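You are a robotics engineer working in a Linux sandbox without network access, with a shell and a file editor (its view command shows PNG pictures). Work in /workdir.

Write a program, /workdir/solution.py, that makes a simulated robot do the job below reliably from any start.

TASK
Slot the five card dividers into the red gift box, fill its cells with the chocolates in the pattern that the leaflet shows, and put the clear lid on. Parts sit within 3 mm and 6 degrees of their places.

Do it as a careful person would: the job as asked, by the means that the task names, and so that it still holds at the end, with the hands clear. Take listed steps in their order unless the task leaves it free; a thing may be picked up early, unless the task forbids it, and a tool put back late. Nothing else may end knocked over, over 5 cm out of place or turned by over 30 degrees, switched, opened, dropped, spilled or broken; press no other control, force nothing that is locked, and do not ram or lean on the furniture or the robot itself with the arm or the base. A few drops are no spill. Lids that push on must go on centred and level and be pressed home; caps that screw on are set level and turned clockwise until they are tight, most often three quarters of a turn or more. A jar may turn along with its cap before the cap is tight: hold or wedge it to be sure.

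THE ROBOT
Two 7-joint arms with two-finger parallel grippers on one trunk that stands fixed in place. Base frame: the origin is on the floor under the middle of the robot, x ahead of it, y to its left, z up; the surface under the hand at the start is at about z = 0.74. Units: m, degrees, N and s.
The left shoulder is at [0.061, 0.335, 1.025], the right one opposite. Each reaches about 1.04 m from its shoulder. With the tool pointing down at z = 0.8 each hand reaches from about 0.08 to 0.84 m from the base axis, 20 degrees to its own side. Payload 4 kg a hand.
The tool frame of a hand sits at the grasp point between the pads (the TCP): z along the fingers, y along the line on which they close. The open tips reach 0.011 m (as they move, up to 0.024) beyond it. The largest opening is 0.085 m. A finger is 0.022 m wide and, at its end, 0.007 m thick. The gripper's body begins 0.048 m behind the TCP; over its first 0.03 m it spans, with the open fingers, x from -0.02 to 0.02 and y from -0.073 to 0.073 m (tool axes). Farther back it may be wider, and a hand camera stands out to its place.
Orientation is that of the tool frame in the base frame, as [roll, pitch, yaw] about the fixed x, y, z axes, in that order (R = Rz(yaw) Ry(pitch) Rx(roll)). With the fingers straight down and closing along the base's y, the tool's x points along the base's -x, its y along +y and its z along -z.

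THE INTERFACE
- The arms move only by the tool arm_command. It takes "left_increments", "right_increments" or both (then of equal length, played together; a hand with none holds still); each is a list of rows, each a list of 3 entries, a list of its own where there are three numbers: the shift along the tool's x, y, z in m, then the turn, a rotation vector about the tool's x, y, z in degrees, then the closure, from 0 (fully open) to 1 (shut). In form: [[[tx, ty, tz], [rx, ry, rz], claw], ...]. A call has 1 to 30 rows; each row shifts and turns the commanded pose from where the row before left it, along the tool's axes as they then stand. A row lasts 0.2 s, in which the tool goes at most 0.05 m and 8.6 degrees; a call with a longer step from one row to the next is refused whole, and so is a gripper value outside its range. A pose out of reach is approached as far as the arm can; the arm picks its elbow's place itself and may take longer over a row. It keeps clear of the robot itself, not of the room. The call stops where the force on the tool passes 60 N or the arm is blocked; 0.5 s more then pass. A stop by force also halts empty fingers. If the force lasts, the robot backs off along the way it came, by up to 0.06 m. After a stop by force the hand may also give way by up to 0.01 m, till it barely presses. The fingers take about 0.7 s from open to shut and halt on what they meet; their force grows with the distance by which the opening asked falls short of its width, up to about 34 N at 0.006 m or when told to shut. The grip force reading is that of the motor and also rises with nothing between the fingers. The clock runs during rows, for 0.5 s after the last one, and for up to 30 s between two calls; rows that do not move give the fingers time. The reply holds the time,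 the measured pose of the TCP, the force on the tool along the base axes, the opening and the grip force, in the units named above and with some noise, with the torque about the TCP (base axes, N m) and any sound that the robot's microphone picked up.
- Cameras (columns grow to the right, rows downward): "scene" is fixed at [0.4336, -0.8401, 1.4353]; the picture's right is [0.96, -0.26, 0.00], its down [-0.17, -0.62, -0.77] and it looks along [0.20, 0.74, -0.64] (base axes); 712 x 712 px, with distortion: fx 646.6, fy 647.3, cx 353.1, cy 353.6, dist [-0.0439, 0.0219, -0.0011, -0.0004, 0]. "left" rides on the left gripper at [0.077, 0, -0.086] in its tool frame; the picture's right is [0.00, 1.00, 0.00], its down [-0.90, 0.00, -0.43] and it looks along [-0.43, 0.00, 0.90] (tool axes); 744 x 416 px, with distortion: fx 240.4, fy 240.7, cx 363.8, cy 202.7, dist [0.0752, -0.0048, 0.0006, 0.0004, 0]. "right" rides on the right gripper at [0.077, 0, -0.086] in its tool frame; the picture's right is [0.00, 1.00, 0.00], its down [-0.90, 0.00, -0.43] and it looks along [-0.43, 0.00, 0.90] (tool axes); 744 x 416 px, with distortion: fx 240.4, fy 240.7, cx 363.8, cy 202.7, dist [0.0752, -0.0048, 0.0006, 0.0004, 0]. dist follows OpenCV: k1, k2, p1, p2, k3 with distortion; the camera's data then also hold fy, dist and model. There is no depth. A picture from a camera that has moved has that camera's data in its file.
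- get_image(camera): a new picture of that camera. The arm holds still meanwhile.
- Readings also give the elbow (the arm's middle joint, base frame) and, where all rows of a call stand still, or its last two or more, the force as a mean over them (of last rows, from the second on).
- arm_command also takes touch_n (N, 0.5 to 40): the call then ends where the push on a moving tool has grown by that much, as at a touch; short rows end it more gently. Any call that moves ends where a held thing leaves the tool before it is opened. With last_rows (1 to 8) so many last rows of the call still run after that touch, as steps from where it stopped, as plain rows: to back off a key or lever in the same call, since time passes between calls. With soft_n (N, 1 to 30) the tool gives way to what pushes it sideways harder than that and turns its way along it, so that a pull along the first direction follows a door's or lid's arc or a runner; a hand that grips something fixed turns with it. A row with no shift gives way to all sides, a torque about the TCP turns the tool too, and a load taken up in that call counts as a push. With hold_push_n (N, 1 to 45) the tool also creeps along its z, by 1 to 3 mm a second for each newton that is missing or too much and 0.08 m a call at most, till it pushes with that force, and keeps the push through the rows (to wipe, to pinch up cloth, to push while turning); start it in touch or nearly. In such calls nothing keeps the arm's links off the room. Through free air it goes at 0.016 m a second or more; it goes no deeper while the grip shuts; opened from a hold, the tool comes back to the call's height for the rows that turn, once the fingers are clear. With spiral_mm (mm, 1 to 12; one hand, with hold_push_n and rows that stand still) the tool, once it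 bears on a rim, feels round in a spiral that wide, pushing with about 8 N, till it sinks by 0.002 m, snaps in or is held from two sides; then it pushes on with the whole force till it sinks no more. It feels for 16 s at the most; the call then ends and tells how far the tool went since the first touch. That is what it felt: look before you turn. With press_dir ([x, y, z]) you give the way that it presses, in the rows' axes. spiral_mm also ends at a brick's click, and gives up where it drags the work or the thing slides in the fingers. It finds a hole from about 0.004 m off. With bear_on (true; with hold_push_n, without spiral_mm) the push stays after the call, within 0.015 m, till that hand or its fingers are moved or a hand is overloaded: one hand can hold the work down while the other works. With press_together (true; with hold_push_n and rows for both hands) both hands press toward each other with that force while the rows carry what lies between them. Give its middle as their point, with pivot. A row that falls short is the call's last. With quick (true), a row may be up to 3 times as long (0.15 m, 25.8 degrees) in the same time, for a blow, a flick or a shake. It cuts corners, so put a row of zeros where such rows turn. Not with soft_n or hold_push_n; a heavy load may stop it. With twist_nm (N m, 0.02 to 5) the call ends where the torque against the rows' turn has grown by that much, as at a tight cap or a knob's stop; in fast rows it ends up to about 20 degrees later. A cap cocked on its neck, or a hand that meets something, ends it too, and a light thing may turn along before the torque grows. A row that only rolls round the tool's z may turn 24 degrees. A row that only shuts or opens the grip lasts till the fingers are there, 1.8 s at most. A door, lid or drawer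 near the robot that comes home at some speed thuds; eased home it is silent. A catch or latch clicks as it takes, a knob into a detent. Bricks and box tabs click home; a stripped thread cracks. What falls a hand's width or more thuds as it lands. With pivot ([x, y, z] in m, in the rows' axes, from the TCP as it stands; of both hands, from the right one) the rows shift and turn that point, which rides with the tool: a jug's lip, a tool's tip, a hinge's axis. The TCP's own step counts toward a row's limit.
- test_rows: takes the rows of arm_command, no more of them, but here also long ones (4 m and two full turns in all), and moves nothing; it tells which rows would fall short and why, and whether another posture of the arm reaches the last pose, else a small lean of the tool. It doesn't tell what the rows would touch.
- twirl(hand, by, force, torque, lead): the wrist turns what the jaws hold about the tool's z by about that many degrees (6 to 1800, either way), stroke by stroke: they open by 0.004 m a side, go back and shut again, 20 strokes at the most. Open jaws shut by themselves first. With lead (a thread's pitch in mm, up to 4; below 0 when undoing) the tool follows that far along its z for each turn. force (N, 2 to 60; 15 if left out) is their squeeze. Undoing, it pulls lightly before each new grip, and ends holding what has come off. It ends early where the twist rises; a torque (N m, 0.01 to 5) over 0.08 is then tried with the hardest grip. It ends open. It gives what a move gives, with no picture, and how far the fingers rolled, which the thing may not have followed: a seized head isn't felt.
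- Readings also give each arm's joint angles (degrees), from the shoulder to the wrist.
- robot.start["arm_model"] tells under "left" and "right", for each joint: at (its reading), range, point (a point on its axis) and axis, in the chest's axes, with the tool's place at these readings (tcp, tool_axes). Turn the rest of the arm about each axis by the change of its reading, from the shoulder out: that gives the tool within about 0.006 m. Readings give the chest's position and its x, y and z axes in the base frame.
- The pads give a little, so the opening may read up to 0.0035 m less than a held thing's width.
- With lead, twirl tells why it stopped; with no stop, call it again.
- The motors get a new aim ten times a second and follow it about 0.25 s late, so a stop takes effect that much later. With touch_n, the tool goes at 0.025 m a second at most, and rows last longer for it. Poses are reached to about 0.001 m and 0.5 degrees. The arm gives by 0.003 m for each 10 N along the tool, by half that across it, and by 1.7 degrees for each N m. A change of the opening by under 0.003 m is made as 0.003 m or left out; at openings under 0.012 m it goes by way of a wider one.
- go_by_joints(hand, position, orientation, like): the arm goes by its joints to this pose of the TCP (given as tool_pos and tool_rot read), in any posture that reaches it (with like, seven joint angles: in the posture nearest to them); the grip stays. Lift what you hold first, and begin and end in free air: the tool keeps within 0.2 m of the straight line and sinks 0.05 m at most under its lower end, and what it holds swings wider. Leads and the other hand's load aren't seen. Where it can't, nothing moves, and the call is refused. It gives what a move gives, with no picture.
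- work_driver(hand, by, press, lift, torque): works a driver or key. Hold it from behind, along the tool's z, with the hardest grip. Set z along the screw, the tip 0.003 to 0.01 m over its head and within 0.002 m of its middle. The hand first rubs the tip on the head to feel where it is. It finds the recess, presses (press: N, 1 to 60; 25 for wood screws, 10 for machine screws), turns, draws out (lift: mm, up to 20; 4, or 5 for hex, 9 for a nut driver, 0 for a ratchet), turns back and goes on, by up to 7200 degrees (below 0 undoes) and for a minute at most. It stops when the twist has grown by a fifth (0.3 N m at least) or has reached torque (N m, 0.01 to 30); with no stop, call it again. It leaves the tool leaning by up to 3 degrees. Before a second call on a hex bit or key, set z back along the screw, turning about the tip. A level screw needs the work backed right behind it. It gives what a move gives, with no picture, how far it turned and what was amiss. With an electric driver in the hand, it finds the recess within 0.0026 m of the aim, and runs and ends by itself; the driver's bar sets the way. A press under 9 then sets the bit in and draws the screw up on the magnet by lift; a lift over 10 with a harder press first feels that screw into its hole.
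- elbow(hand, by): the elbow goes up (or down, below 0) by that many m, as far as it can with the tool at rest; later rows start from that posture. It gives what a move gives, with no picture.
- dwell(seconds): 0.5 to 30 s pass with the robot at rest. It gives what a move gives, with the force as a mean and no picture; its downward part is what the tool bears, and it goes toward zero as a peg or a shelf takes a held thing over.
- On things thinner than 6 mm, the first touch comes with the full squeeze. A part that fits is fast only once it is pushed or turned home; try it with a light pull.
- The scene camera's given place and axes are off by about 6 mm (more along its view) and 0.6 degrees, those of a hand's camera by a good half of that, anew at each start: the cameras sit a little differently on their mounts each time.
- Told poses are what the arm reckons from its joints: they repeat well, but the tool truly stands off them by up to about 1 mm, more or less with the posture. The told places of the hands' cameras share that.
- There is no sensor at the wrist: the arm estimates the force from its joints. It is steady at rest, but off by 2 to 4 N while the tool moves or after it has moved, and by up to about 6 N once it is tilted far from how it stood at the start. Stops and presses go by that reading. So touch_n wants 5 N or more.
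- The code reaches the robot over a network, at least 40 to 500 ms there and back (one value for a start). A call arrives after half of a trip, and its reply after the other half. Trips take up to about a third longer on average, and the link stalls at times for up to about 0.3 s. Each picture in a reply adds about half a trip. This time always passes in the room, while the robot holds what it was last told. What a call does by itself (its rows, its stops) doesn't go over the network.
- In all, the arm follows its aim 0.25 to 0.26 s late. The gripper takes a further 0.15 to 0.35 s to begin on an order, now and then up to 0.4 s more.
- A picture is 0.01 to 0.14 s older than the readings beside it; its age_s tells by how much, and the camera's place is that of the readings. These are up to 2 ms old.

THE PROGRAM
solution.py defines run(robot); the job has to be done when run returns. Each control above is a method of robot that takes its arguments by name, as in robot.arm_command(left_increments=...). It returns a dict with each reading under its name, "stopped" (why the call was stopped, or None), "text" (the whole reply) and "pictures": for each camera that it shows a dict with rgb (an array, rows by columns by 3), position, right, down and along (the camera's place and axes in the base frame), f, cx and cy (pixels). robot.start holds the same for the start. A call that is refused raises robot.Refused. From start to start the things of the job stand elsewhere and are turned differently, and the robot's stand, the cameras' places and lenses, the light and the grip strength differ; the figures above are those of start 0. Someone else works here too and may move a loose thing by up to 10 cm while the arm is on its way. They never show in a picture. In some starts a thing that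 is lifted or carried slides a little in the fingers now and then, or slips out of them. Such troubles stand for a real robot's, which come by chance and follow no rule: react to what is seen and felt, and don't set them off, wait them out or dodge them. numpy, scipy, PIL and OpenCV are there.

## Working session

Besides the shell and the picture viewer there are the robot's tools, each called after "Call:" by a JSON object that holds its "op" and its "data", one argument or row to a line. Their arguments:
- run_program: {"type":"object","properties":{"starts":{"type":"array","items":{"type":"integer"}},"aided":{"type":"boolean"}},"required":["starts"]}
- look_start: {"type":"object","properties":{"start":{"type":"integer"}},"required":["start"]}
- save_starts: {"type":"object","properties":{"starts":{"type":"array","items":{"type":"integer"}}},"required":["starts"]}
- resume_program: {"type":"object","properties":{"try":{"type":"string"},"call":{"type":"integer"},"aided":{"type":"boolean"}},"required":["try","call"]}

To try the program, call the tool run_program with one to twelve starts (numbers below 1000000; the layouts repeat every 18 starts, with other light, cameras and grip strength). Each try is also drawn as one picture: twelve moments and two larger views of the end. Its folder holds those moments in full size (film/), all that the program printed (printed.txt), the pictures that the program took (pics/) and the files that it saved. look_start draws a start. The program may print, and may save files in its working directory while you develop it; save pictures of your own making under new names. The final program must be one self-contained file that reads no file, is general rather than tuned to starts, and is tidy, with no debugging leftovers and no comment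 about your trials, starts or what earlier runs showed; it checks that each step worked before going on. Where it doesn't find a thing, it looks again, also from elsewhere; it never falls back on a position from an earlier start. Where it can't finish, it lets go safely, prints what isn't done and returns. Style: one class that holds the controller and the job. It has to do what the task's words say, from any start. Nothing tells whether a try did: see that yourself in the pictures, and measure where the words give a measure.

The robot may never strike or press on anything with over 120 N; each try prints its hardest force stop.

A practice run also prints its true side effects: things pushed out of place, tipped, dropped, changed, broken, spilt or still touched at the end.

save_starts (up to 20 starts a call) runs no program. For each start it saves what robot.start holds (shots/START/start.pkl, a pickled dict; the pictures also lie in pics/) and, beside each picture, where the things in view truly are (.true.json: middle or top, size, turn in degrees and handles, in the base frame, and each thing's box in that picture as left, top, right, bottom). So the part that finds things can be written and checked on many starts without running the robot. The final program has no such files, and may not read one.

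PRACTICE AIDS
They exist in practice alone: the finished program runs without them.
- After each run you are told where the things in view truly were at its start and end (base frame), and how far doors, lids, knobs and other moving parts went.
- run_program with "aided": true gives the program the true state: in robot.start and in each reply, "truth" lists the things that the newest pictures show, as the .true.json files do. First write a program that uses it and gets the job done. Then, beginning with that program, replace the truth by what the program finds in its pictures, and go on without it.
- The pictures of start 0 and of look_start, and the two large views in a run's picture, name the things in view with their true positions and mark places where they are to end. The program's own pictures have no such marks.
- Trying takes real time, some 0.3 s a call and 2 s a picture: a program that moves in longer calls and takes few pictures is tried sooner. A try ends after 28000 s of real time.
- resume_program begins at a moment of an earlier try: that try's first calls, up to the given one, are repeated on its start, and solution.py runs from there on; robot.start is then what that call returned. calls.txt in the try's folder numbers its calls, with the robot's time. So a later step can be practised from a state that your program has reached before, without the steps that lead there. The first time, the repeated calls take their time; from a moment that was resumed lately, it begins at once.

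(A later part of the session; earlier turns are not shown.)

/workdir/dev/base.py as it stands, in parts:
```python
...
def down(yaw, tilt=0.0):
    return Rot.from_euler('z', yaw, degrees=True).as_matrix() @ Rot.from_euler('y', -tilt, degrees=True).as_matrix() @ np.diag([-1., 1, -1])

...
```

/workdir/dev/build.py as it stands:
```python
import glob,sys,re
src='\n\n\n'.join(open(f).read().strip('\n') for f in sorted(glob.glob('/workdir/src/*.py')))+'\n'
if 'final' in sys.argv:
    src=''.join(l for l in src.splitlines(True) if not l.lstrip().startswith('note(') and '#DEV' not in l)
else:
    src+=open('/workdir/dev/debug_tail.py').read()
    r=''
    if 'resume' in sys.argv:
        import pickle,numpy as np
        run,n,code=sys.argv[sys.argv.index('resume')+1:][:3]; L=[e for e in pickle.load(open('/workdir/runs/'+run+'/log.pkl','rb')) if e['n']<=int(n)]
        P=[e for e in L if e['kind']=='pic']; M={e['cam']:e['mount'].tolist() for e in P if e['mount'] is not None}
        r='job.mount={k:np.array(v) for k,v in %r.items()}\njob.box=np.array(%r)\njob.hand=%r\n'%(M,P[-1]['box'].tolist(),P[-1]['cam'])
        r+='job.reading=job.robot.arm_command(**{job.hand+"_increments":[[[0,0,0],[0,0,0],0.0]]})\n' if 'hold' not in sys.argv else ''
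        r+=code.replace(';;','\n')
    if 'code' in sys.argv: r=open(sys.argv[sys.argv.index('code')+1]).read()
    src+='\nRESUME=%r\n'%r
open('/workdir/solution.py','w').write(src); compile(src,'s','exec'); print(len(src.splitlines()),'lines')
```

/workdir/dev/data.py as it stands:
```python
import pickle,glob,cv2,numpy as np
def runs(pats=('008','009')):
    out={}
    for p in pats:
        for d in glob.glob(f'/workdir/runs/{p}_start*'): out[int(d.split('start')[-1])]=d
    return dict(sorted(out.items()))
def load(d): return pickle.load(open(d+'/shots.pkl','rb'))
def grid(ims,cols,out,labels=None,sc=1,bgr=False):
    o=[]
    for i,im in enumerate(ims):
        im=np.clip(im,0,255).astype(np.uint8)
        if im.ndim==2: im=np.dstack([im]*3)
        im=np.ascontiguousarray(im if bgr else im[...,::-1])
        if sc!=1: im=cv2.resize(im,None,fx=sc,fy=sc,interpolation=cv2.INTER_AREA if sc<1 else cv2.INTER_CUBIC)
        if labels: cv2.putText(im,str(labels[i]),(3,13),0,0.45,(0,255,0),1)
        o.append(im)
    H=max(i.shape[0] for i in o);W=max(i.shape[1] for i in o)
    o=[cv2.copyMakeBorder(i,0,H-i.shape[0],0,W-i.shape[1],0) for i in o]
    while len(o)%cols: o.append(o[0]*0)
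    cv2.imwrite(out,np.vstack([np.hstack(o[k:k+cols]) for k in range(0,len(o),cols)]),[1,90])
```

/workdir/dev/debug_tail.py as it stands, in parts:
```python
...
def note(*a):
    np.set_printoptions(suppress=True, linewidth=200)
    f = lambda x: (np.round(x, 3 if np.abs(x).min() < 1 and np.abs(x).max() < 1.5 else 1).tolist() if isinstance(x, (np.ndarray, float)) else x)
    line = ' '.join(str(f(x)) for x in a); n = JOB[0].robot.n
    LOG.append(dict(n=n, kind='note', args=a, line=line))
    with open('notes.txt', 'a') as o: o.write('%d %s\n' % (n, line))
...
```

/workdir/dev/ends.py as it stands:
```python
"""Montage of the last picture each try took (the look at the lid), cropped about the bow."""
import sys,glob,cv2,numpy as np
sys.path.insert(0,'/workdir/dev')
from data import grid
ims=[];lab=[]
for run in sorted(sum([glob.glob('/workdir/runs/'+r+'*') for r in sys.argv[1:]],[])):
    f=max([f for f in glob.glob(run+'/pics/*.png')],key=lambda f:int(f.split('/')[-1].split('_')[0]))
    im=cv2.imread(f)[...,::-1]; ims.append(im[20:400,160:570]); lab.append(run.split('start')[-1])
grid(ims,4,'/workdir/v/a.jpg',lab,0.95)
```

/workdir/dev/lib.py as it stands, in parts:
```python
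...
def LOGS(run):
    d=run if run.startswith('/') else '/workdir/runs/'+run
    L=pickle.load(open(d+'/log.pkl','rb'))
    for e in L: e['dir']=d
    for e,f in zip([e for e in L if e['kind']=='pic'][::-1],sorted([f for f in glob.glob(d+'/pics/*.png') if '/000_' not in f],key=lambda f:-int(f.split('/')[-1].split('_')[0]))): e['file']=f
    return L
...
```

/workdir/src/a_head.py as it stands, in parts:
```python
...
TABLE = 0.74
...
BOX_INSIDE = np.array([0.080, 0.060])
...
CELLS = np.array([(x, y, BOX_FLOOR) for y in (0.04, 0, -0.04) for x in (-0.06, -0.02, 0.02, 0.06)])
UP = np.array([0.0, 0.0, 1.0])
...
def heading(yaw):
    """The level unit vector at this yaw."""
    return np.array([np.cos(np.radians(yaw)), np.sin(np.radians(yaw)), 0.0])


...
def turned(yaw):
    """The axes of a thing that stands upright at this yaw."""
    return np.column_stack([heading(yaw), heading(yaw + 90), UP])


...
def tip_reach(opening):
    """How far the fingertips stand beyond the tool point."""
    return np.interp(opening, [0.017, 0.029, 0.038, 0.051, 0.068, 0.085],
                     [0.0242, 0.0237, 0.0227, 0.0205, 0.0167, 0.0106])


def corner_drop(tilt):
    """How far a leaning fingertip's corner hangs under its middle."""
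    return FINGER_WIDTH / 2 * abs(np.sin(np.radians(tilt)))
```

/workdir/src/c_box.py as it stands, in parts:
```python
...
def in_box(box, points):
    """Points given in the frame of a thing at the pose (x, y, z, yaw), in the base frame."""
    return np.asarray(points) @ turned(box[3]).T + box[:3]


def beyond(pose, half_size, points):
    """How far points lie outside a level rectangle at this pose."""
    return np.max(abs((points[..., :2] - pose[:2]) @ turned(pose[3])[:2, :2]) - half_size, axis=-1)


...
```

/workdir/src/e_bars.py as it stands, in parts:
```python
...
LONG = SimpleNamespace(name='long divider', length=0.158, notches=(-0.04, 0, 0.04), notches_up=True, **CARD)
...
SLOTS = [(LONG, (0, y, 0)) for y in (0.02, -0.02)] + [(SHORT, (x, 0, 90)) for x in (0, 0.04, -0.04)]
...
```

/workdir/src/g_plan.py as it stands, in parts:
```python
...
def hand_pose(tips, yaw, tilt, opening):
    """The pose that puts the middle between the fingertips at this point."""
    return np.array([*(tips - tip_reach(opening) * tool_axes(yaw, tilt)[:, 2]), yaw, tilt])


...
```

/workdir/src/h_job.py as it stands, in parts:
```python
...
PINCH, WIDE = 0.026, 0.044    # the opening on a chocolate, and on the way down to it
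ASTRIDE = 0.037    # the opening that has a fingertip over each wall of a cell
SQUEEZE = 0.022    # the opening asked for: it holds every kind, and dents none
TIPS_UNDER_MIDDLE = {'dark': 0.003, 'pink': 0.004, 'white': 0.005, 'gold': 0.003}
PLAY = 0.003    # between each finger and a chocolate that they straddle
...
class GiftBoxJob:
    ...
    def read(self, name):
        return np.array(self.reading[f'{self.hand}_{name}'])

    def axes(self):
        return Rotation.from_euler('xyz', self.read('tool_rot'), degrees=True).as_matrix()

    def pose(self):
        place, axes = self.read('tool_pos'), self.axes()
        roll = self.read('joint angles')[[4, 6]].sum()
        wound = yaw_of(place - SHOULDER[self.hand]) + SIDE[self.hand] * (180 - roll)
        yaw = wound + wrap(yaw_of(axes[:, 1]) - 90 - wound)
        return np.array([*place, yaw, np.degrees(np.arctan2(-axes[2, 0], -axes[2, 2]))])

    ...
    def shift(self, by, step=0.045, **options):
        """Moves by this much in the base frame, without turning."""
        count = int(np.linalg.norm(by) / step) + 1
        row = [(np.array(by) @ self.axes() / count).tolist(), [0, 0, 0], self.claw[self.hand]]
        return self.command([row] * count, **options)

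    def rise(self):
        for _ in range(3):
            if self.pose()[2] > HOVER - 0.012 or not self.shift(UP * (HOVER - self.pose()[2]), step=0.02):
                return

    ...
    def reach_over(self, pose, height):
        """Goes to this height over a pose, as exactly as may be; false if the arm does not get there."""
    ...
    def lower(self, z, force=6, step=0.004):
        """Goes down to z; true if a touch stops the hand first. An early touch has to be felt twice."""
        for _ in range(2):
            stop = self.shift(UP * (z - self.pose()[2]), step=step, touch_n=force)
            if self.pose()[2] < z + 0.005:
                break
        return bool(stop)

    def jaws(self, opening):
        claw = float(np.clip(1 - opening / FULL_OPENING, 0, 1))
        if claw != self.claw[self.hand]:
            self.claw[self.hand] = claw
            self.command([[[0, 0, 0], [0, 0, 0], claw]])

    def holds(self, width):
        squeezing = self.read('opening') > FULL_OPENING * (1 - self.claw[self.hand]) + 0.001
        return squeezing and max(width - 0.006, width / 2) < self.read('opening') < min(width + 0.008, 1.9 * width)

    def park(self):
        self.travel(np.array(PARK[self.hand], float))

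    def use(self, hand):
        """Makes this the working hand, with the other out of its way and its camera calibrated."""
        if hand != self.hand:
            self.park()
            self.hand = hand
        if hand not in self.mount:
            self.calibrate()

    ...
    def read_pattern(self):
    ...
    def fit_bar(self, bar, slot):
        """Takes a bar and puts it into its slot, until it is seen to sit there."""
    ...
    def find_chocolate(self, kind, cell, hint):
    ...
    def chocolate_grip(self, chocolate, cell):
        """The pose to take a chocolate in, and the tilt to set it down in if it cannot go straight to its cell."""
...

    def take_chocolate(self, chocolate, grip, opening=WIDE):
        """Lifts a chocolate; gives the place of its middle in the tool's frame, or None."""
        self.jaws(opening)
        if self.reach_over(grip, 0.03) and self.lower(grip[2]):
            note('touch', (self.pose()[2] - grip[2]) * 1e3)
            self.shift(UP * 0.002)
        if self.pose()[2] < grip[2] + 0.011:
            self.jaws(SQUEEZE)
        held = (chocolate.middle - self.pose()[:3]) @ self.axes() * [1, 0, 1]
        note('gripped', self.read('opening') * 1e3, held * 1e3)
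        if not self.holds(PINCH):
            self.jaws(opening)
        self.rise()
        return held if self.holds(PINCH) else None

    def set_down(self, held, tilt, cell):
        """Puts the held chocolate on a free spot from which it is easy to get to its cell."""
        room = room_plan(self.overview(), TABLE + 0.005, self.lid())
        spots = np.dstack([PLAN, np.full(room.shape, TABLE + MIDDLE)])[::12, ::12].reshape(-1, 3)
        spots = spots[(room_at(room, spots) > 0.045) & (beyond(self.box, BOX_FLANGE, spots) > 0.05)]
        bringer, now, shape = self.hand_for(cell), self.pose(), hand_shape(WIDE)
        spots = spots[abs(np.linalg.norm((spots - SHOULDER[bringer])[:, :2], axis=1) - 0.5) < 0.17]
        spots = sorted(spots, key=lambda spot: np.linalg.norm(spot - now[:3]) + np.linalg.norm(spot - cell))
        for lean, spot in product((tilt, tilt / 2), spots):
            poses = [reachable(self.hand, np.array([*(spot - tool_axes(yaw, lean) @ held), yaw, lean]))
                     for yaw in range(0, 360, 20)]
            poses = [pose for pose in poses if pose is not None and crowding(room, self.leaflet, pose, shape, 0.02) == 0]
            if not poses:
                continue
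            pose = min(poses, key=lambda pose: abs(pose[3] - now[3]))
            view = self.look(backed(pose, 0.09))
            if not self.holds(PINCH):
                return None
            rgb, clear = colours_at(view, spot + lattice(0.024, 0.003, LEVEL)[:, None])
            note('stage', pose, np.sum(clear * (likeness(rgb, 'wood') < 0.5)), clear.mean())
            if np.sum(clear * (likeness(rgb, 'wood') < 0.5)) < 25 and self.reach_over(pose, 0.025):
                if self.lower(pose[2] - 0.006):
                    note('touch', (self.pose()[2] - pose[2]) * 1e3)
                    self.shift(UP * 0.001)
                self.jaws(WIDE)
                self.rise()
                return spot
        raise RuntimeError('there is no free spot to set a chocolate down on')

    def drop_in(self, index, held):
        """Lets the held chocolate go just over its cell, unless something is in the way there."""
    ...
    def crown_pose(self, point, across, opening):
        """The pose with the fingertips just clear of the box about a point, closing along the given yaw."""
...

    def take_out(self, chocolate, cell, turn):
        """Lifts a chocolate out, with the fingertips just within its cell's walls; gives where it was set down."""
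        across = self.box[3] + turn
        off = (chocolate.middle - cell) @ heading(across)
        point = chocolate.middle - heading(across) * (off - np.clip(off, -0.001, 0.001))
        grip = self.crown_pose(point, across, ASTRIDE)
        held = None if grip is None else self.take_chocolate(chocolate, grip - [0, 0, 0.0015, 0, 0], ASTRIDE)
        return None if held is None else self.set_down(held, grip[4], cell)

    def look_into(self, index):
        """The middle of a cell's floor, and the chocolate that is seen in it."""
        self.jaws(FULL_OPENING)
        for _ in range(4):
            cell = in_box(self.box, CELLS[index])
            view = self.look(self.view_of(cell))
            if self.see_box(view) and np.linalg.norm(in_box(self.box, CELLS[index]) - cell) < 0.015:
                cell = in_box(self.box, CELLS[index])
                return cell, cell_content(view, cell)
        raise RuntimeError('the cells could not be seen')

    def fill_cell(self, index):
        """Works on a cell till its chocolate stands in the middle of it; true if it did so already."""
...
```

```bash
cd /workdir/dev; LIM=2200 python rep3.py 041; python ends.py 041
```

```text
== 041_start144
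stage exd(0.0,ok) 
209 SET dark 0 1[-66,40,100] stage exd(0.0,ok) stage exd(-1.0,ok) 
280 SET dark 6 2[23,-4,100] stage exg(0.0,ok) stage exg(-1.0,no) exg(0.0,ok) 
360 SET gold 3 2[54,42,99] stage stage exp(0.0,ok) 
411 SET pink 1 1[-23,41,100] stage exp(0.0,ok) 
461 SET pink 7 1[59,2,100] 
487 SET white 11 0[60,-43,100] 490:c0d=d~7 stage 508:c0d=- exd(0.0,ok) stage 598:c6d=N~ stage 620:c6d=- exd(-1.0,ok) stage exd(0.0,ok) stage 703:c11d=w4 713:c11d=w5 touch5 725:c11d=w4 736:c11d=w4 touch4 747:c11d=w5 757:c11d=w4 768:c11d=w7 781:c11d=w7 792:c11d=w7 802:c11d=w6 812:c11d=w3 825:c11d=w3 836:c3g=g~4 
845 SLIP[58,42,80] 849:c3g=g~5 
855 SLIP[56,40,88] 858:c3g=g~5 871:c3g=g~5 881:c3g=g~5 
887 SLIP[59,42,91] 890:c3g=g~6 900:c3g=g~6 
908 SLIP[60,42,47] 913:c3g=g~7 924:c3g=g~6 
930 SLIP[59,43,86] 934:c3g=g~6 944:c3g=g~6 G19 957:c3g=g~7 exg(1.0,no) exg(1.0,no) exg(1.0,no) exg(-0.2,no) exg(-1.0,ok) stage exg(0.0,ok) stage 1076:c1p=p~3 G31 stage 1095:c1p=- exp(0.0,ok) stage 1180:c7p=p~ G29 stage 1202:c7p=- exp(-0.2,ok) stage exw(-0.8,no) exw(-1.0,no) exw(-1.0,ok) touch8 stage exw(-0.9,no) exw(-0.9,no) exw(-0.9,no) exw(-1.0,no) exw(-1.0,no) exw(-1.0,no) exw(-0.9,no) exw(-1.0,no) exw(-0.9,no) exw(-0.9,no) exw(-1.0,no) exw(-0.7,no) exw(-0.9,no) exw(-0.7,no) NOTFOUND 1465:c0d=d3 1477:c0d=d3 1491:c5d=d3 1502:c5d=d3 1517:c11d=w7 1528:c11d=w7 1539:c11d=w7 1550:c11d=w6 1560:c11d=w6 1572:c11d=w7 1584:c11d=w6 1595:c11d=w6 1608:c11d=w6 1619:c11d=w7 1631:c11d=w6 1642:c11d=w7 1652:c3g=g~8 
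1660 SLIP[58,45,86] 1664:c3g=g~7 1675:c3g=g~4 
1681 SLIP[60,39,89] 1684:c3g=g~3 1695:c3g=g~4 1707:c3g=g~4 1718:c3g=g~3 1728:c3g=g~3 1740:c3g=g~3 1751:c3g=g~3 1762:c3g=g~4 
1768 SLIP[59,39,85] 1772:c3g=g~3 1789:c7p=p3 1814:c10p=p4 1829:c9w=- exw(1.0,ok) exw(-0.8,no) exw(-0.9,no) exw(-0.8,no) exw(0.1,ok) exw(-0.9,no) exw(-0.9,no) exw(-0.8,no) exw(-1.0,no) exw(-0.8,no) NOTFOUND 1940:c6d=d3 1950:c6d=d3 1963:c11d=w7 1976:c11d=w7 1988:c11d=w7 1998:c11d=w7 2010:c11d=w7 2020:c11d=w7 2031:c11d=w7 2043:c11d=w7 2053:c11d=w6 2063:c11d=w7 2073:c11d=w6 2086:c11d=w7 2096:c3g=g~3 2106:c3g=g~5 2116:c3g=g~6 
2124 SLIP[61 ... 3 2402:c5d=d2 2420:c11d=w7 2430:c11d=w7 
2437 FAILED RuntimeError: too many attempts came to nothing
== 041_start145

170 SET dark 8 0[-57,-43,101] stage exd(0.0,ok) 
223 SET dark 6 1[16,-1,101] 
244 SET gold 10 0[19,-42,100] stage exp(0.0,ok) stage exp(-1.0,ok) 
313 SET pink 1 2[-17,45,100] stage touch4 exp(0.0,ok) 
361 SET pink 7 1[64,3,101] exw(-0.9,no) exw(-0.6,ok) stage 
390 SET white 11 0[-145,13,99] 452:c6d=d~3 stage 472:c6d=- exd(0.0,ok) stage stage stage exd(-0.9,no) exd(-0.5,no) exd(-1.0,no) exd(-0.9,no) exd(-0.3,ok) stage touch5 exd(-1.0,no) exd(-0.9,no) exd(-0.5,no) exd(-1.0,no) exd(-0.9,no) exd(-0.9,no) exd(-0.9,no) exd(-0.1,ok) stage exd(-1.0,no) exd(-0.1,no) exd(-1.0,no) NOTFOUND 770:c8g=d5 780:c8g=d5 791:c8g=d6 801:c8g=d8 814:c8g=d9 827:c8g=d9 837:c8g=d8 849:c8g=d6 862:c8g=d4 873:c8g=d5 885:c8g=d5 896:c8g=d7 909:c1p=p~7 stage 930:c1p=- exp(-1.0,no) 996:c7p=p~5 G30 stage 1019:c7p=- exp(0.1,ok) stage stage stage 1082:c10p=g5 1092:c10p=g7 1102:c10p=g8 1112:c10p=g5 1123:c10p=g3 
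1129 SLIP[21,-46,85] 1133:c10p=g4 1144:c10p=g7 stage 1164:c10p=- exp(0.0,no) exp(0.0,no) exp(0.0,no) exp(0.0,no) exp(0.0,no) exp(0.0,no) exp(-1.0,ok) stage exp(0.0,ok) stage 1362:c11d=- exd(1.0,no) exd(1.0,no) exd(1.0,no) NOTFOUND 1463:c8g=d8 1474:c8g=d9 1485:c8g=d9 1496:c8g=d9 1506:c8g=d8 1519:c8g=d9 1532:c8g=d9 1542:c8g=d9 1552:c8g=d8 1562:c8g=d9 1573:c8g=d9 1583:c8g=d9 1597:c7p=p3 1616:c2w=w3 1630:c9w=w3 1643:c0d=d6 1657:c6d=d3 1670:c11d=- exd(-0.1,no) exd(-0.5,no) exd(1.0,no) exd(1.0,ok) exd(1.0,no) NOTFOUND 1729:c3g=g2 1745:c8g=d9 1758:c8g=d6 1769:c8g=d3 1781:c8g=d8 1792:c8g=d7 1804:c8g=d4 1817:c8g=d6 1828:c8g=d8 1841:c8g=d9 1854:c8g=d9 1865:c8g=d9 1877:c8g=d9 1894:c10p=p3 1920:c11d=- exd(1.0,no) NOTFOUND 1989:c8g=d8 2000:c8g=d9 2013:c8g=d9 2026:c8g=d9 2037:c8g=d7 2048:c8g=d8 2059:c8g=d9 2069:c8g=d9 2081:c8g=d7 2092:c8g=d8 2102:c8g=d9 2112:c8g=d9 2125:c1p=p3 2137:c4p=p3 
2157 FAILED RuntimeError: no more dark chocolates were found
== 041_start146
stage exd(0.0,ok) 
202 SET dark 0 1[-60,42,100] stage exd(0.0,ok) 
253 SET dark 6 1[16,-4,100] stage stage exg(0.0,ok) stage stage exg(-1.0,ok) 
344 SET gold 3 2[62,38,100] exp(-0.1,ok) stage touch3 exp(-1.0,ok) 
393 SET pink 1 1[-21,42,100] 
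415 SET pink 5 0[-18,6,100] stage exw(-0.1,ok) 
465 SET white 2 1[23,38,99] 468:c0d=d~3 stage 486:c0d=- exd(0.0,ok) stage 543:c5d=p4 stage 563:c5d=- 587:c6d=w~ stage stage stage 609:c6d=- exd(-0.1,ok) stage stage stage exd(0.0,ok) stage stage stage touch7 694:c6d=d3 721:c6d=d3 758:c11d=d3 772:c11d=d3 785:c3g=g~3 stage 803:c3g=- exg(-1.0,ok) stage exg(0.0,ok) stage 909:c1p=p~3 touch4 920:c1p=p~4 stage stage stage 944:c1p=- exp(-1.0,ok) stage stage exp(0.0,ok) stage stage touch4 exp(-1.0,ok) exp(-0.5,ok) exp(-0.1,no) exp(0.0,no) exp(0.2,no) exp(-0.1,no) exp(0.1,no) exp(0.0,no) exp(0.0,no) exp(0.0,no) exp(-0.2,no) exp(0.9,no) exp(0.9,ok) exp(1.0,ok) exp(0.0,no) exp(-0.1,no) exp(0.1,no) 1240:c2w=w~6 stage 1258:c2w=- exw(-0.9,ok) stage touch3 exw(-0.6,ok) stage touch5 1362:c9w=w3 ly31 ly31 lid[0,-2,0,0,1]
== 041_start147
stage exd(0.0,ok) stage exd(-1.0,ok) 
216 SET dark 0 2[-60,42,101] stage stage stage stage 
260 SET gold 10 0[-155,137,100] stage touch6 exp(-0.1,ok) G31 
316 SET pink 1 1[-22,45,99] 
339 SET pink 5 0[-21,-6,100] stage exw(-0.5,ok) stage touch5 exw(-1.0,ok) 
422 SET white 2 2[24,41,100] 425:c0d=N~ stage 444:c0d=- exd(-1.0,ok) stage exd(0.2,ok) stage 525:c5d=p5 stage 542:c5d=- exd(-0.9,no) exd(-0.9,no) 702:c1p=p~3 713:c1p=p~4 724:c1p=p~ 737:c1p=p~7 750:c1p=p~9 761:c1p=p~5 772:c1p=p~7 783:c1p=p~6 793:c1p=p~7 806:c1p=p~5 816:c1p=p~7 828:c1p=p~9 
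833 SLIP[-22,40,48] exp(0.0,no) exp(0.0,no) 932:c2w=d~10 942:c2w=w~2 953:c2w=w~ 963:c2w=w~5 975:c2w=w~5 985:c2w=w~3 998:c2w=w~6 1009:c2w=w~5 1021:c2w=w~6 1033:c2w=w~7 1044:c2w=w~8 1053:c2w=w~8 1093:c9w=w3 1120:c0d=d7 1134:c5d=d3 1146:c6d=d3 1160:c11d=d3 1176:c8g=g3 1191:c1p=p~3 touch5 1202:c1p=p~ 1212:c1p=p~ 1223:c1p=p~2 1234:c1p=p~5 1245:c1p=p~5 
1251 SLIP[-21,40,86] 1255:c1p=p~8 1266:c1p=p~8 
1274 SLIP[-21,42,88] 1277:c1p=p~8 1287:c1p=p~9 1298:c1p=p~9 1308:c1p=p~9 1325:c2w=w~ 1336:c2w=w~4 1346:c2w=w~3 1358:c2w=w~7 1369:c2w=w~9 1379:c2w=w~7 1392:c2w=w~6 1405:c2w=w~7 1416:c2w=w~5 1426:c2w=w~6 1436:c2w=w~5 1449:c2w=w~6 1461:c0d=d4 1475:c5d=d4 1488:c6d=d3 1500:c11d=d3 1514:c3g=g4 1530:c1p=p~7 1543:c1p=p~ stage 1561:c1p=- exp(-0.2,ok) stage 1614:c10p=p3 1628:c2w=w~ 1638:c2w=w~7 1648:c2w=w~5 1658:c2w=w~3 
1664 SLIP[17,39,87] 1668:c2w=w~4 1679:c2w=w~5 1690:c2w=w~7 1701:c2w=d~5 1712:c2w=w~7 1721:c2w=w~7 stage 1739:c2w=- exw(-0.1,ok) stage 1805:c1p=p4 1819:c7p=p2 
1836 FAILED RuntimeError: the chocolates would not stay in their places
```

View /workdir/v/a.jpg

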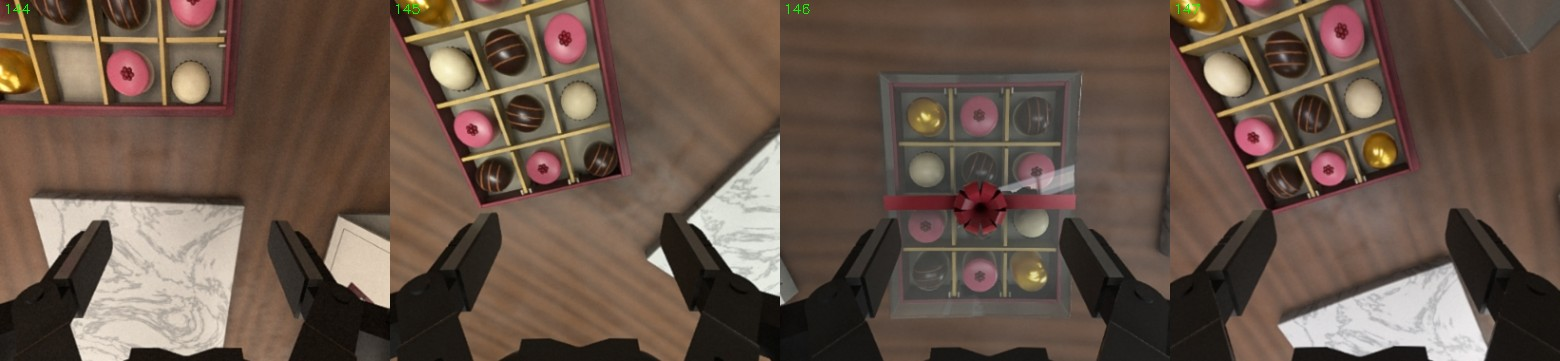

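```bash
cd /workdir/dev; cat > t.py <<'E'
from lib import *
def dump(run,a,b):
    print('==',run); hand=None
    for e in LOGS('/workdir/runs/'+run):
        if e['kind']=='pic': hand=e['cam']; box=e['box']
        if not a<=e['n']<=b: continue
        if e['kind']=='arm':
            r=e['reading']; p=(np.array(r[hand+'_tool_pos'])-box[:3])@turned(box[3])*1e3; o=r[hand+'_opening']
            if p[2]<60: print(e['n'],np.round(p[:2],1),'tip above floor %.1f'%(p[2]-tip_reach(o)*1e3-4),'open %.1f'%(o*1e3),'gf',r[hand+'_grasp_force'],np.round(r[hand+'_ft_force'],0),np.round(r[hand+'_tool_rot']),(r['stopped'] or '')[:20])
        if e['kind']=='note' and e['args'][0]=='cell': print(e['n'],e['args'])
dump('041_start144',703,736); dump('041_start144',836,858); dump('041_start145',770,801); dump('041_start147',702,724); dump('041_start147',942,963)
E
python t.py
```

```text
== 041_start144
703 ('cell', 11, 'dark', ('white', np.True_), array([-0.90743871, -3.88145094]))
707 [ 58.9 -44. ] tip above floor 17.8 open 37.4 gf 0.0 [0. 0. 2.] [180.  -0.  89.] 
708 [ 59. -44.] tip above floor 16.8 open 22.3 gf 0.2 [1. 0. 1.] [180.  -0.  89.] 
709 [ 59.  -44.1] tip above floor 18.0 open 37.4 gf 0.0 [1. 0. 0.] [180.  -0.  89.] 
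713 ('cell', 11, 'dark', ('white', np.True_), array([-2.28652338, -3.9936046 ]))
718 [ 59.7 -41.2] tip above floor 22.3 open 37.1 gf 0.1 [1. 0. 1.] [-180.    0.   -1.] stopped in row 8 (ri
719 [ 59.1 -41.3] tip above floor 24.5 open 37.4 gf 0.0 [ 1.  1. -0.] [-180.    0.   -1.] 
720 [ 59.1 -41.2] tip above floor 23.3 open 21.6 gf 0.1 [ 1.  1. -0.] [-180.    0.   -1.] 
721 [ 59.1 -41.2] tip above floor 24.6 open 37.4 gf 0.0 [ 0.  1. -0.] [-180.    0.   -1.] 
725 ('cell', 11, 'dark', ('white', np.True_), array([-2.44671721, -3.57384246]))
730 [ 58.7 -43.4] tip above floor 17.5 open 36.7 gf 0.4 [2. 1. 3.] [180.   0. -90.] 
731 [ 58.7 -43.4] tip above floor 16.1 open 22.3 gf 0.5 [ 1. -0.  3.] [180.   0. -90.] 
732 [ 58.9 -43.6] tip above floor 17.4 open 37.1 gf 0.1 [1. 0. 1.] [180.   0. -90.] 
736 ('cell', 11, 'dark', ('white', np.True_), array([-2.61719712, -3.50679212]))
== 041_start144
836 ('cell', 3, 'gold', ('gold', np.False_), array([-4.02267811, -0.26088474]))
843 [58. 43.] tip above floor 18.0 open 36.7 gf 0.0 [0. 1. 1.] [180.   3. -86.] 
844 [58.4 43. ] tip above floor 17.8 open 25.9 gf 10.2 [0. 1. 2.] [180.   3. -86.] 
849 ('cell', 3, 'gold', ('gold', np.False_), array([-4.78441483, -0.48412264]))
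853 [55.7 40.3] tip above floor 18.9 open 37.4 gf 0.0 [0. 1. 3.] [180.  -0.   3.] 
854 [55.8 40.3] tip above floor 19.4 open 25.2 gf 7.6 [0. 2. 4.] [-180.   -0.    3.] 
858 ('cell', 3, 'gold', ('gold', np.False_), array([-4.37714237,  2.48054926]))
== 041_start145
770 ('cell', 8, 'gold', ('dark', np.True_), array([ 3.49447972, -4.24718866]))
774 [-58.4 -44.7] tip above floor 17.5 open 37.2 gf 0.1 [1. 1. 1.] [180.   0. -39.] 
775 [-58.4 -44.9] tip above floor 17.3 open 22.4 gf 0.6 [2. 1. 2.] [-180.   -0.  -39.] 
776 [-58.6 -44.6] tip above floor 17.5 open 37.7 gf 0.0 [2. 0. 1.] [-180.   -0.  -39.] 
780 ('cell', 8, 'gold', ('dark', np.True_), array([-2.00015885, -4.13815956]))
785 [-66.3 -41.1] tip above floor 18.4 open 36.8 gf 0.0 [ 0. -1. -1.] [180.   0.  48.] 
786 [-66.3 -41.2] tip above floor 18.1 open 22.0 gf 0.3 [2. 1. 1.] [180.   0.  48.] 
787 [-66.6 -41.2] tip above floor 18.5 open 37.2 gf 0.1 [-0.  0.  1.] [180.   0.  48.] 
791 ('cell', 8, 'gold', ('dark', np.True_), array([-1.53354395, -5.40469638]))
795 [-60.9 -45.4] tip above floor 18.6 open 37.2 gf 0.0 [1. 1. 1.] [-180.    0.  138.] 
796 [-61.1 -45.5] tip above floor 17.8 open 22.4 gf 0.1 [2. 1. 3.] [-180.    0.  138.] 
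797 [-61.3 -45.3] tip above floor 17.5 open 37.2 gf 0.0 [1. 2. 1.] [-180.    0.  138.] 
801 ('cell', 8, 'gold', ('dark', np.True_), array([-6.02839805, -5.63767833]))
== 041_start147
702 ('cell', 1, 'pink', ('pink', np.False_), array([0.96187496, 2.51491482]))
707 [-19.2  41.7] tip above floor 15.7 open 36.4 gf 0.1 [-0. -2. -0.] [-180.    0.   -1.] 
708 [-19.1  41.3] tip above floor 15.4 open 21.6 gf 0.1 [ 1. -1.  2.] [-180.    0.   -1.] 
709 [-20.   42.2] tip above floor 15.5 open 36.4 gf 0.1 [-1. -1.  2.] [180.   0.  -1.] 
713 ('cell', 1, 'pink', ('pink', np.False_), array([-2.06064312,  3.46464283]))
718 [-19.   40.3] tip above floor 19.0 open 36.7 gf 0.0 [-1. -0.  2.] [-180.   -0.   89.] 
719 [-18.7  39.9] tip above floor 19.6 open 22.7 gf 2.0 [ 0. -1.  3.] [-180.   -0.   89.] 
720 [-19.2  39.9] tip above floor 18.8 open 36.7 gf 0.1 [ 0. -1.  2.] [-180.   -0.   89.] 
724 ('cell', 1, 'pink', ('pink', np.False_), array([-2.02727035,  0.94349081]))
== 041_start147
942 ('cell', 2, 'white', ('white', False), array([ 0.98820985, -2.25611637]))
947 [22.7 38.8] tip above floor 18.7 open 36.7 gf 0.1 [1. 1. 3.] [180.   0.  91.] 
948 [22.7 38.4] tip above floor 19.3 open 22.0 gf 1.6 [1. 1. 2.] [180.   0.  91.] 
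949 [23.  39.4] tip above floor 18.5 open 36.7 gf 0.0 [ 1.  2. -2.] [180.   0.  91.] 
953 ('cell', 2, 'white', ('white', False), array([0.39941524, 0.31511064]))
957 [20.6 44.1] tip above floor 16.0 open 36.7 gf 0.1 [-1. -1.  1.] [-180.   -0.    1.] 
958 [20.1 43.7] tip above floor 16.1 open 22.0 gf 1.1 [ 1. -1.  2.] [180.  -0.   1.] 
959 [21.2 43.4] tip above floor 16.1 open 37.1 gf 0.0 [ 0. -0.  1.] [-180.    0.    1.] 
963 ('cell', 2, 'white', ('white', False), array([-4.50130532, -0.70943655]))
```

```bash
cd /workdir; cat src/g_plan.py
```

```text
# ---------------------------------------------------------------- what a hand can do
# A hand's pose is (x, y, z, yaw, tilt) of its tool point.

USUAL_TILT = 36    # beyond this the wrist swings far out


def hand_pose(tips, yaw, tilt, opening):
    """The pose that puts the middle between the fingertips at this point."""
    return np.array([*(tips - tip_reach(opening) * tool_axes(yaw, tilt)[:, 2]), yaw, tilt])


def raised(pose, z):
    return np.array([*pose[:2], max(pose[2], z), *pose[3:]])


def backed(pose, by):
    """The pose, drawn back along its fingers."""
    return pose - [*(by * tool_axes(*pose[3:])[:, 2]), 0, 0]


def arm_line(hand, pose):
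    """From the shoulder to the wrist."""
    return pose[:3] - HAND * tool_axes(*pose[3:])[:, 2] - SHOULDER[hand]


def reachable(hand, pose, stretch=0.0):
    """The pose, with its yaw wound the way the wrist gets there; None if the arm cannot take it."""
    line = arm_line(hand, pose)
    span = np.linalg.norm(line)
    roll = wrap(pose[3] - yaw_of(line) - 180)
    if not 0.34 < span < 0.716 + stretch or not -150 < -roll * SIDE[hand] < 165 or abs(roll) + abs(pose[4]) > 200:
        return None
    x, y, _ = SHOULDER[hand] + line
    if abs(pose[4]) > USUAL_TILT and (x < 0.31 or y > 0.38 or y * SIDE[hand] < -0.05):    # the trunk and the wall
        return None
    along = (UPPER_ARM ** 2 - FOREARM ** 2 + span ** 2) / (2 * span)
    elbow = unit(line) * along + unit(UP - line * line[2] / span ** 2) * np.sqrt(UPPER_ARM ** 2 - along ** 2)
    if unit(line - elbow) @ tool_axes(*pose[3:])[:, 2] < np.cos(np.radians(100)):
        return None
    return np.array([*pose[:3], yaw_of(line) + 180 * SIDE[hand] + roll, pose[4]])


def within_reach(hand, pose):
    """The pose, drawn toward the shoulder or pushed from it as far as the arm needs."""
    line = arm_line(hand, pose)
    level = np.sqrt(np.clip(line @ line, 0.33 ** 2, 0.73 ** 2) - line[2] ** 2)
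    return pose + [*(unit(line[:2]) * level - line[:2]), 0, 0, 0]


def way_rows(hand, start, axes, goal, claw, step):
    """The rows that lead a hand straight to the goal, from a pose at which its axes are these."""
    lag = start - within_reach(hand, start)
    roll = Rotation.from_matrix(tool_axes(*start[3:]).T @ axes).as_rotvec()
    for count in range(1, 400):
        to_go = np.linspace(1, 0, count + 1)
        poses = np.array([within_reach(hand, goal + part * (start - goal)) + part * lag for part in to_go])
        frames = [tool_axes(*pose[3:]) for pose in poses] @ Rotation.from_rotvec(np.outer(to_go, roll)).as_matrix()
        shifts = np.einsum('nij,ni->nj', frames[:-1], np.diff(poses[:, :3], axis=0))
        turns = Rotation.from_matrix(frames[:-1].transpose(0, 2, 1) @ frames[1:]).as_rotvec(degrees=True)
        if (np.linalg.norm(shifts, axis=1).max() < step and np.linalg.norm(turns, axis=1).max() < 8.4
                and abs(goal[3] - start[3]) < 9 * count):
            break
    return [[shift, turn, claw] for shift, turn in zip(shifts.tolist(), turns.tolist())]


def hand_shape(opening):
    """Points on the outside of a hand, in its own frame."""
    tip, gap = tip_reach(opening), opening / 2
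    rings = [(0.011, (gap + 0.001, gap + 0.007), tip), (0.011, (gap + 0.011,), tip - 0.02),
             (0.012, (gap + 0.016,), tip - 0.038), (0.02, (0, 0.035, 0.07), -0.048),
             (0.04, (0, 0.04), -0.09), (0.045, (0, 0.04), -0.13), (0.045, (0, 0.04), -0.17)]
    points = [(sx * x, sy * y, z) for x, ys, z in rings for y in ys for sx in (-1, 0, 1) for sy in (-1, 1)]
    return np.array(points + list(product([0.1], (-0.025, 0, 0.025), (-0.078, -0.11))))


def room_plan(views, z, lid):
    """How far each place at height z is from anything that stands there (below zero inside it)."""
    points = np.dstack([PLAN, np.full(PLAN.shape[:2], z)])
    free = dark = 0
    for view in views:
        rgb, clear = colours_at(view, points)
        free = np.maximum(free, clear * (likeness(rgb, 'wood') + likeness(rgb, 'marble') * (z > TABLE + SLAB + 0.003)))
        dark = np.maximum(dark, cv2.morphologyEx(np.float32(clear * likeness(rgb, 'dark')), cv2.MORPH_OPEN, disc(5)))
    free = cv2.medianBlur(np.uint8((free > 0.5) & (dark < 0.8)), 3)
    if lid is not None:
        free[beyond(lid, LID_SIZE, points) < 0] = 0
    return (cv2.distanceTransform(free, cv2.DIST_L2, 3) - cv2.distanceTransform(1 - free, cv2.DIST_L2, 3)) * PLAN_STEP


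def room_at(room, points):
    return sample(room, ((points[..., :2] - PLAN[0, 0]) / PLAN_STEP).reshape(-1, 1, 2)).reshape(points.shape[:-1])


def crowding(room, leaflet, pose, shape, margin):
    """How far the low parts of a hand come inside the margin round other things, or any into the leaflet."""
    points = shape @ tool_axes(*pose[3:]).T + pose[:3]
    low = points[points[:, 2] < TABLE + CLUTTER]
    along, behind, height = ((points - leaflet.foot[:3]) @ turned(leaflet.foot[3])).T
    into_sheet = (behind - SHEET_LEAN * height + 0.008)[abs(along) < leaflet.half + 0.04]
    lack = np.maximum(margin - room_at(room, low), 0) if len(low) else np.zeros(1)
    return (lack.max() + lack.mean()) / 2 + 5 * into_sheet.max(initial=0)
```

```bash
cd /workdir; python - <<'E'
p='src/h_job.py'
s=open(p).read()
old=s[s.index("    def take_out(self"):s.index("    def look_into(self")]
new='''    def take_out(self, chocolate, cell, turn):
        """Lifts a chocolate out of a cell, gripped as low as the dividers allow; gives where it was set down."""
        way, loose = heading(self.box[3] + turn), PINCH + PLAY
        point = chocolate.middle + way * ((cell - chocolate.middle) @ way)
        grip = self.crown_pose(point, self.box[3] + turn, loose)
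        self.jaws(WIDE)
        if grip is None or not self.reach_over(grip, 0.03):
            return None
        self.lower(grip[2])
        self.jaws(loose)
        for inward in (way, -way):    # the finger at the box's rim has to get inside it
            if beyond(self.box, BOX_INSIDE, cell - 0.03 * inward) > 0:
                self.shift(0.004 * inward, step=0.002)
        self.lower(hand_pose(UP * (TABLE + LONG.seat - 0.001 + corner_drop(grip[4])), *grip[3:], loose)[2])
        self.jaws(SQUEEZE)
        if not self.holds(PINCH):    # a dome is narrower up there
            self.jaws(SQUEEZE - 0.0032)
        held = self.lift(chocolate, loose)
        return None if held is None else self.set_down(held, grip[4], cell)

'''
s=s.replace(old,new)
s=s.replace("ASTRIDE = 0.037    # the opening that has a fingertip over each wall of a cell\n","")
old=s[s.index("    def take_chocolate(self"):s.index("    def set_down(self")]
new='''    def lift(self, chocolate, opening):
        """Lifts a gripped chocolate; gives the place of its middle in the tool's frame, or None."""
        held = (chocolate.middle - self.pose()[:3]) @ self.axes() * [1, 0, 1]
        note('gripped', self.read('opening') * 1e3, held * 1e3)
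        if not self.holds(PINCH):
            self.jaws(opening)
        self.rise()
        return held if self.holds(PINCH) else None

    def take_chocolate(self, chocolate, grip):
        self.jaws(WIDE)
        if self.reach_over(grip, 0.03) and self.lower(grip[2]):
            note('touch', (self.pose()[2] - grip[2]) * 1e3)
            self.shift(UP * 0.002)
        if self.pose()[2] < grip[2] + 0.011:
            self.jaws(SQUEEZE)
        return self.lift(chocolate, WIDE)

'''
s=s.replace(old,new)
open(p,'w').write(s)
E
cat > dev/x_out2.py <<'E'
rng = np.random.default_rng(int(abs(job.robot.start['left_tool_pos'][0]) * 1e6))
job.use('left')
for bar, slot in SLOTS:
    job.fit_bar(bar, slot)
job.read_pattern()
cells = [0, 3, 8, 11, 1, 10, 4, 2]
for n, kind in enumerate(['white', 'gold', 'dark', 'pink', 'dark', 'white', 'gold', 'dark']):
    index = cells[n]; cell = in_box(job.box, CELLS[index])
    try:
        choc = job.find_chocolate(kind, cell, None)
        flips = int(rng.integers(0, 2))
        for f in range(flips):
            choc.axis = heading(rng.uniform(0, 360)) if abs(choc.axis[2]) > 0.8 else -choc.axis
            grip, put = job.chocolate_grip(choc, cell)
            held = job.take_chocolate(choc, grip)
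            if held is None: break
            choc = job.find_chocolate(kind, cell, job.set_down(held, put, cell))
    except LookupError: continue
    choc.axis = UP
    grip, put = job.chocolate_grip(choc, cell)
    held = job.take_chocolate(choc, grip)
    if held is None: continue
    job.drop_in(index, held + [*rng.uniform(-0.005, 0.005, 2), 0])
    if job.holds(PINCH): job.set_down(held, grip[4], cell); continue
    note('STOPPED', 'SET %s %d %d' % (kind, index, flips))
    for steps in range(5):
        cell, content = job.look_into(index)
        note('cell', index, 'x', content and (content.kind, content.upright), content and (content.middle - cell)[:2] @ turned(job.box[3])[:2, :2] * 1e3)
        if content is None or steps == 4: break
        job.take_out(content, cell, 90 * steps)
job.park()
E
python dev/build.py code dev/x_out2.py
```

```text
1760 lines
```

Call:
{"op": "run_program", "data": {
  "starts": [144,145,147]
}}

```text
start 144: the program ran to its end; ended at 1087 s after 802 calls; force stops 0; side effects: none; picture: runs/042_start144/film.png
truly, at the start (base frame, m): red gift box middle [0.578, 0.036, 0.751], turned 180.0 degrees; long card divider middle [0.621, 0.327, 0.756], turned -98.0 degrees; long card divider middle [0.558, 0.335, 0.756], turned -98.0 degrees; short card divider middle [0.494, 0.344, 0.756], turned -98.0 degrees; short card divider middle [0.526, 0.34, 0.756], turned -98.0 degrees; short card divider middle [0.589, 0.331, 0.756], turned -98.0 degrees; dark chocolate middle [0.464, -0.36, 0.752], turned 159.0 degrees; dark chocolate middle [0.599, -0.319, 0.764], turned 15.0 degrees; dark chocolate middle [0.741, -0.057, 0.752], turned 70.0 degrees; dark chocolate middle [0.636, -0.22, 0.764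], turned 30.0 degrees; raspberry chocolate middle [0.659, -0.368, 0.751], turned -161.0 degrees; raspberry chocolate middle [0.739, -0.319, 0.751], turned -47.0 degrees; raspberry chocolate middle [0.602, -0.398, 0.751], turned 58.0 degrees; raspberry chocolate middle [0.521, -0.313, 0.763], turned -77.0 degrees; white truffle middle [0.759, -0.172, 0.752], turned -136.0 degrees; white truffle middle [0.537, -0.409, 0.752], turned -176.0 degrees
truly, at the end (base frame, m): red gift box middle [0.577, 0.033, 0.751], turned -179.0 degrees; long card divider middle [0.577, 0.013, 0.752], turned -179.0 degrees; long card divider middle [0.577, 0.054, 0.752], turned -179.0 degrees; short card divider middle [0.537, 0.033, 0.752], turned -89.0 degrees; short card divider middle [0.617, 0.034, 0.752], turned -90.0 degrees; short card divider middle [0.577, 0.033, 0.752], turned -89.0 degrees; dark chocolate middle [0.461, -0.091, 0.754], turned -122.0 degrees; dark chocolate middle [0.417, 0.053, 0.752], turned -20.0 degrees; dark chocolate middle [0.741, -0.057, 0.752], turned 70.0 degrees; dark chocolate middle [0.438, 0.172, 0.753], turned 25.0 degrees; raspberry chocolate middle [0.417, 0.004, 0.751], turned -122.0 degrees; raspberry chocolate middle [0.739, -0.319, 0.751], turned -47.0 degrees; raspberry chocolate middle [0.602, -0.398, 0.751], turned 58.0 degrees; raspberry chocolate middle [0.593, -0.282, 0.763], turned -74.0 degrees; white truffle middle [0.419, -0.042, 0.753], turned -138.0 degrees; gold praline middle [0.5, 0.17, 0.752], turned -85.0 degrees

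start 145: the program ran to its end; ended at 910 s after 689 calls; force stops 0; side effects: none; picture: runs/042_start145/film.png
truly, at the start (base frame, m): red gift box middle [0.614, 0.083, 0.751], turned 51.0 degrees; long card divider middle [0.801, 0.337, 0.756], turned -108.0 degrees; long card divider middle [0.74, 0.357, 0.756], turned -108.0 degrees; short card divider middle [0.679, 0.377, 0.756], turned -108.0 degrees; short card divider middle [0.71, 0.367, 0.756], turned -108.0 degrees; short card divider middle [0.77, 0.347, 0.756], turned -108.0 degrees; dark chocolate middle [0.61, -0.15, 0.764], turned -55.0 degrees; dark chocolate middle [0.728, -0.352, 0.752], turned 116.0 degrees; dark chocolate middle [0.54, -0.242, 0.752], turned 12.0 degrees; dark chocolate middle [0.764, 0.0, 0.752], turned -151.0 degrees; raspberry chocolate middle [0.533, -0.178, 0.751], turned 125.0 degrees; raspberry chocolate middle [0.786, -0.174, 0.751], turned 44.0 degrees; raspberry chocolate middle [0.677, -0.142, 0.763], turned -47.0 degrees; raspberry chocolate middle [0.784, -0.09, 0.751], turned -169.0 degrees; white truffle middle [0.677, -0.353, 0.753], turned -117.0 degrees; white truffle middle [0.599, -0.231, 0.764], turned -78.0 degrees
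truly, at the end (base frame, m): red gift box middle [0.6, 0.087, 0.751], turned 41.0 degrees; long card divider middle [0.614, 0.072, 0.752], turned -139.0 degrees; long card divider middle [0.587, 0.102, 0.752], turned -139.0 degrees; short card divider middle [0.601, 0.087, 0.752], turned -48.0 degrees; short card divider middle [0.631, 0.113, 0.752], turned -49.0 degrees; short card divider middle [0.57, 0.06, 0.752], turned -48.0 degrees; dark chocolate middle [0.334, 0.123, 0.752], turned -52.0 degrees; dark chocolate middle [0.728, -0.352, 0.752], turned 116.0 degrees; dark chocolate middle [0.489, -0.256, 0.752], turned 13.0 degrees; dark chocolate middle [0.517, 0.176, 0.753], turned 95.0 degrees; raspberry chocolate middle [0.533, -0.178, 0.751], turned 125.0 degrees; raspberry chocolate middle [0.786, -0.174, 0.751], turned 44.0 degrees; raspberry chocolate middle [0.678, 0.223, 0.753], turned -39.0 degrees; raspberry chocolate middle [0.784, -0.09, 0.751], turned -169.0 degrees; white truffle middle [0.491, 0.144, 0.753], turned -129.0 degrees; white truffle middle [0.526, 0.082, 0.756], turned -66.0 degrees

start 147: the program ran to its end; ended at 1018 s after 740 calls; force stops 0; side effects: none; picture: runs/042_start147/film.png
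truly, at the start (base frame, m): red gift box middle [0.625, 0.086, 0.751], turned -91.0 degrees; long card divider middle [0.608, 0.35, 0.756], turned -93.0 degrees; long card divider middle [0.544, 0.354, 0.756], turned -93.0 degrees; short card divider middle [0.48, 0.358, 0.756], turned -93.0 degrees; short card divider middle [0.512, 0.356, 0.756], turned -93.0 degrees; short card divider middle [0.576, 0.352, 0.756], turned -93.0 degrees; dark chocolate middle [0.531, -0.323, 0.752], turned 61.0 degrees; dark chocolate middle [0.549, -0.11, 0.752], turned 143.0 degrees; dark chocolate middle [0.614, 0.209, 0.752], turned 6.0 degrees; dark chocolate middle [0.787, -0.159, 0.752], turned 14.0 degrees; raspberry chocolate middle [0.506, 0.062, 0.751], turned 128.0 degrees; raspberry chocolate middle [0.578, -0.052, 0.763], turned 55.0 degrees; raspberry chocolate middle [0.746, -0.258, 0.763], turned 82.0 degrees; raspberry chocolate middle [0.534, -0.234, 0.751], turned 92.0 degrees; white truffle middle [0.807, -0.041, 0.752], turned -107.0 degrees; white truffle middle [0.713, -0.092, 0.764], turned -85.0 degrees
truly, at the end (base frame, m): red gift box middle [0.63, 0.09, 0.751], turned -90.0 degrees; long card divider middle [0.61, 0.091, 0.752], turned -90.0 degrees; long card divider middle [0.65, 0.091, 0.752], turned -90.0 degrees; short card divider middle [0.63, 0.131, 0.752], turned 179.0 degrees; short card divider middle [0.629, 0.051, 0.752], turned 180.0 degrees; short card divider middle [0.629, 0.091, 0.752], turned 180.0 degrees; dark chocolate middle [0.491, 0.008, 0.752], turned 145.0 degrees; dark chocolate middle [0.487, 0.125, 0.753], turned -164.0 degrees; dark chocolate middle [0.614, 0.209, 0.752], turned 6.0 degrees; dark chocolate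 middle [0.49, 0.172, 0.752], turned -31.0 degrees; raspberry chocolate middle [0.68, 0.245, 0.751], turned 136.0 degrees; raspberry chocolate middle [0.578, -0.052, 0.763], turned 55.0 degrees; raspberry chocolate middle [0.746, -0.258, 0.763], turned 82.0 degrees; raspberry chocolate middle [0.534, -0.234, 0.751], turned 92.0 degrees; white truffle middle [0.632, 0.267, 0.753], turned -103.0 degrees; white truffle middle [0.584, 0.026, 0.756], turned 5.0 degrees
```

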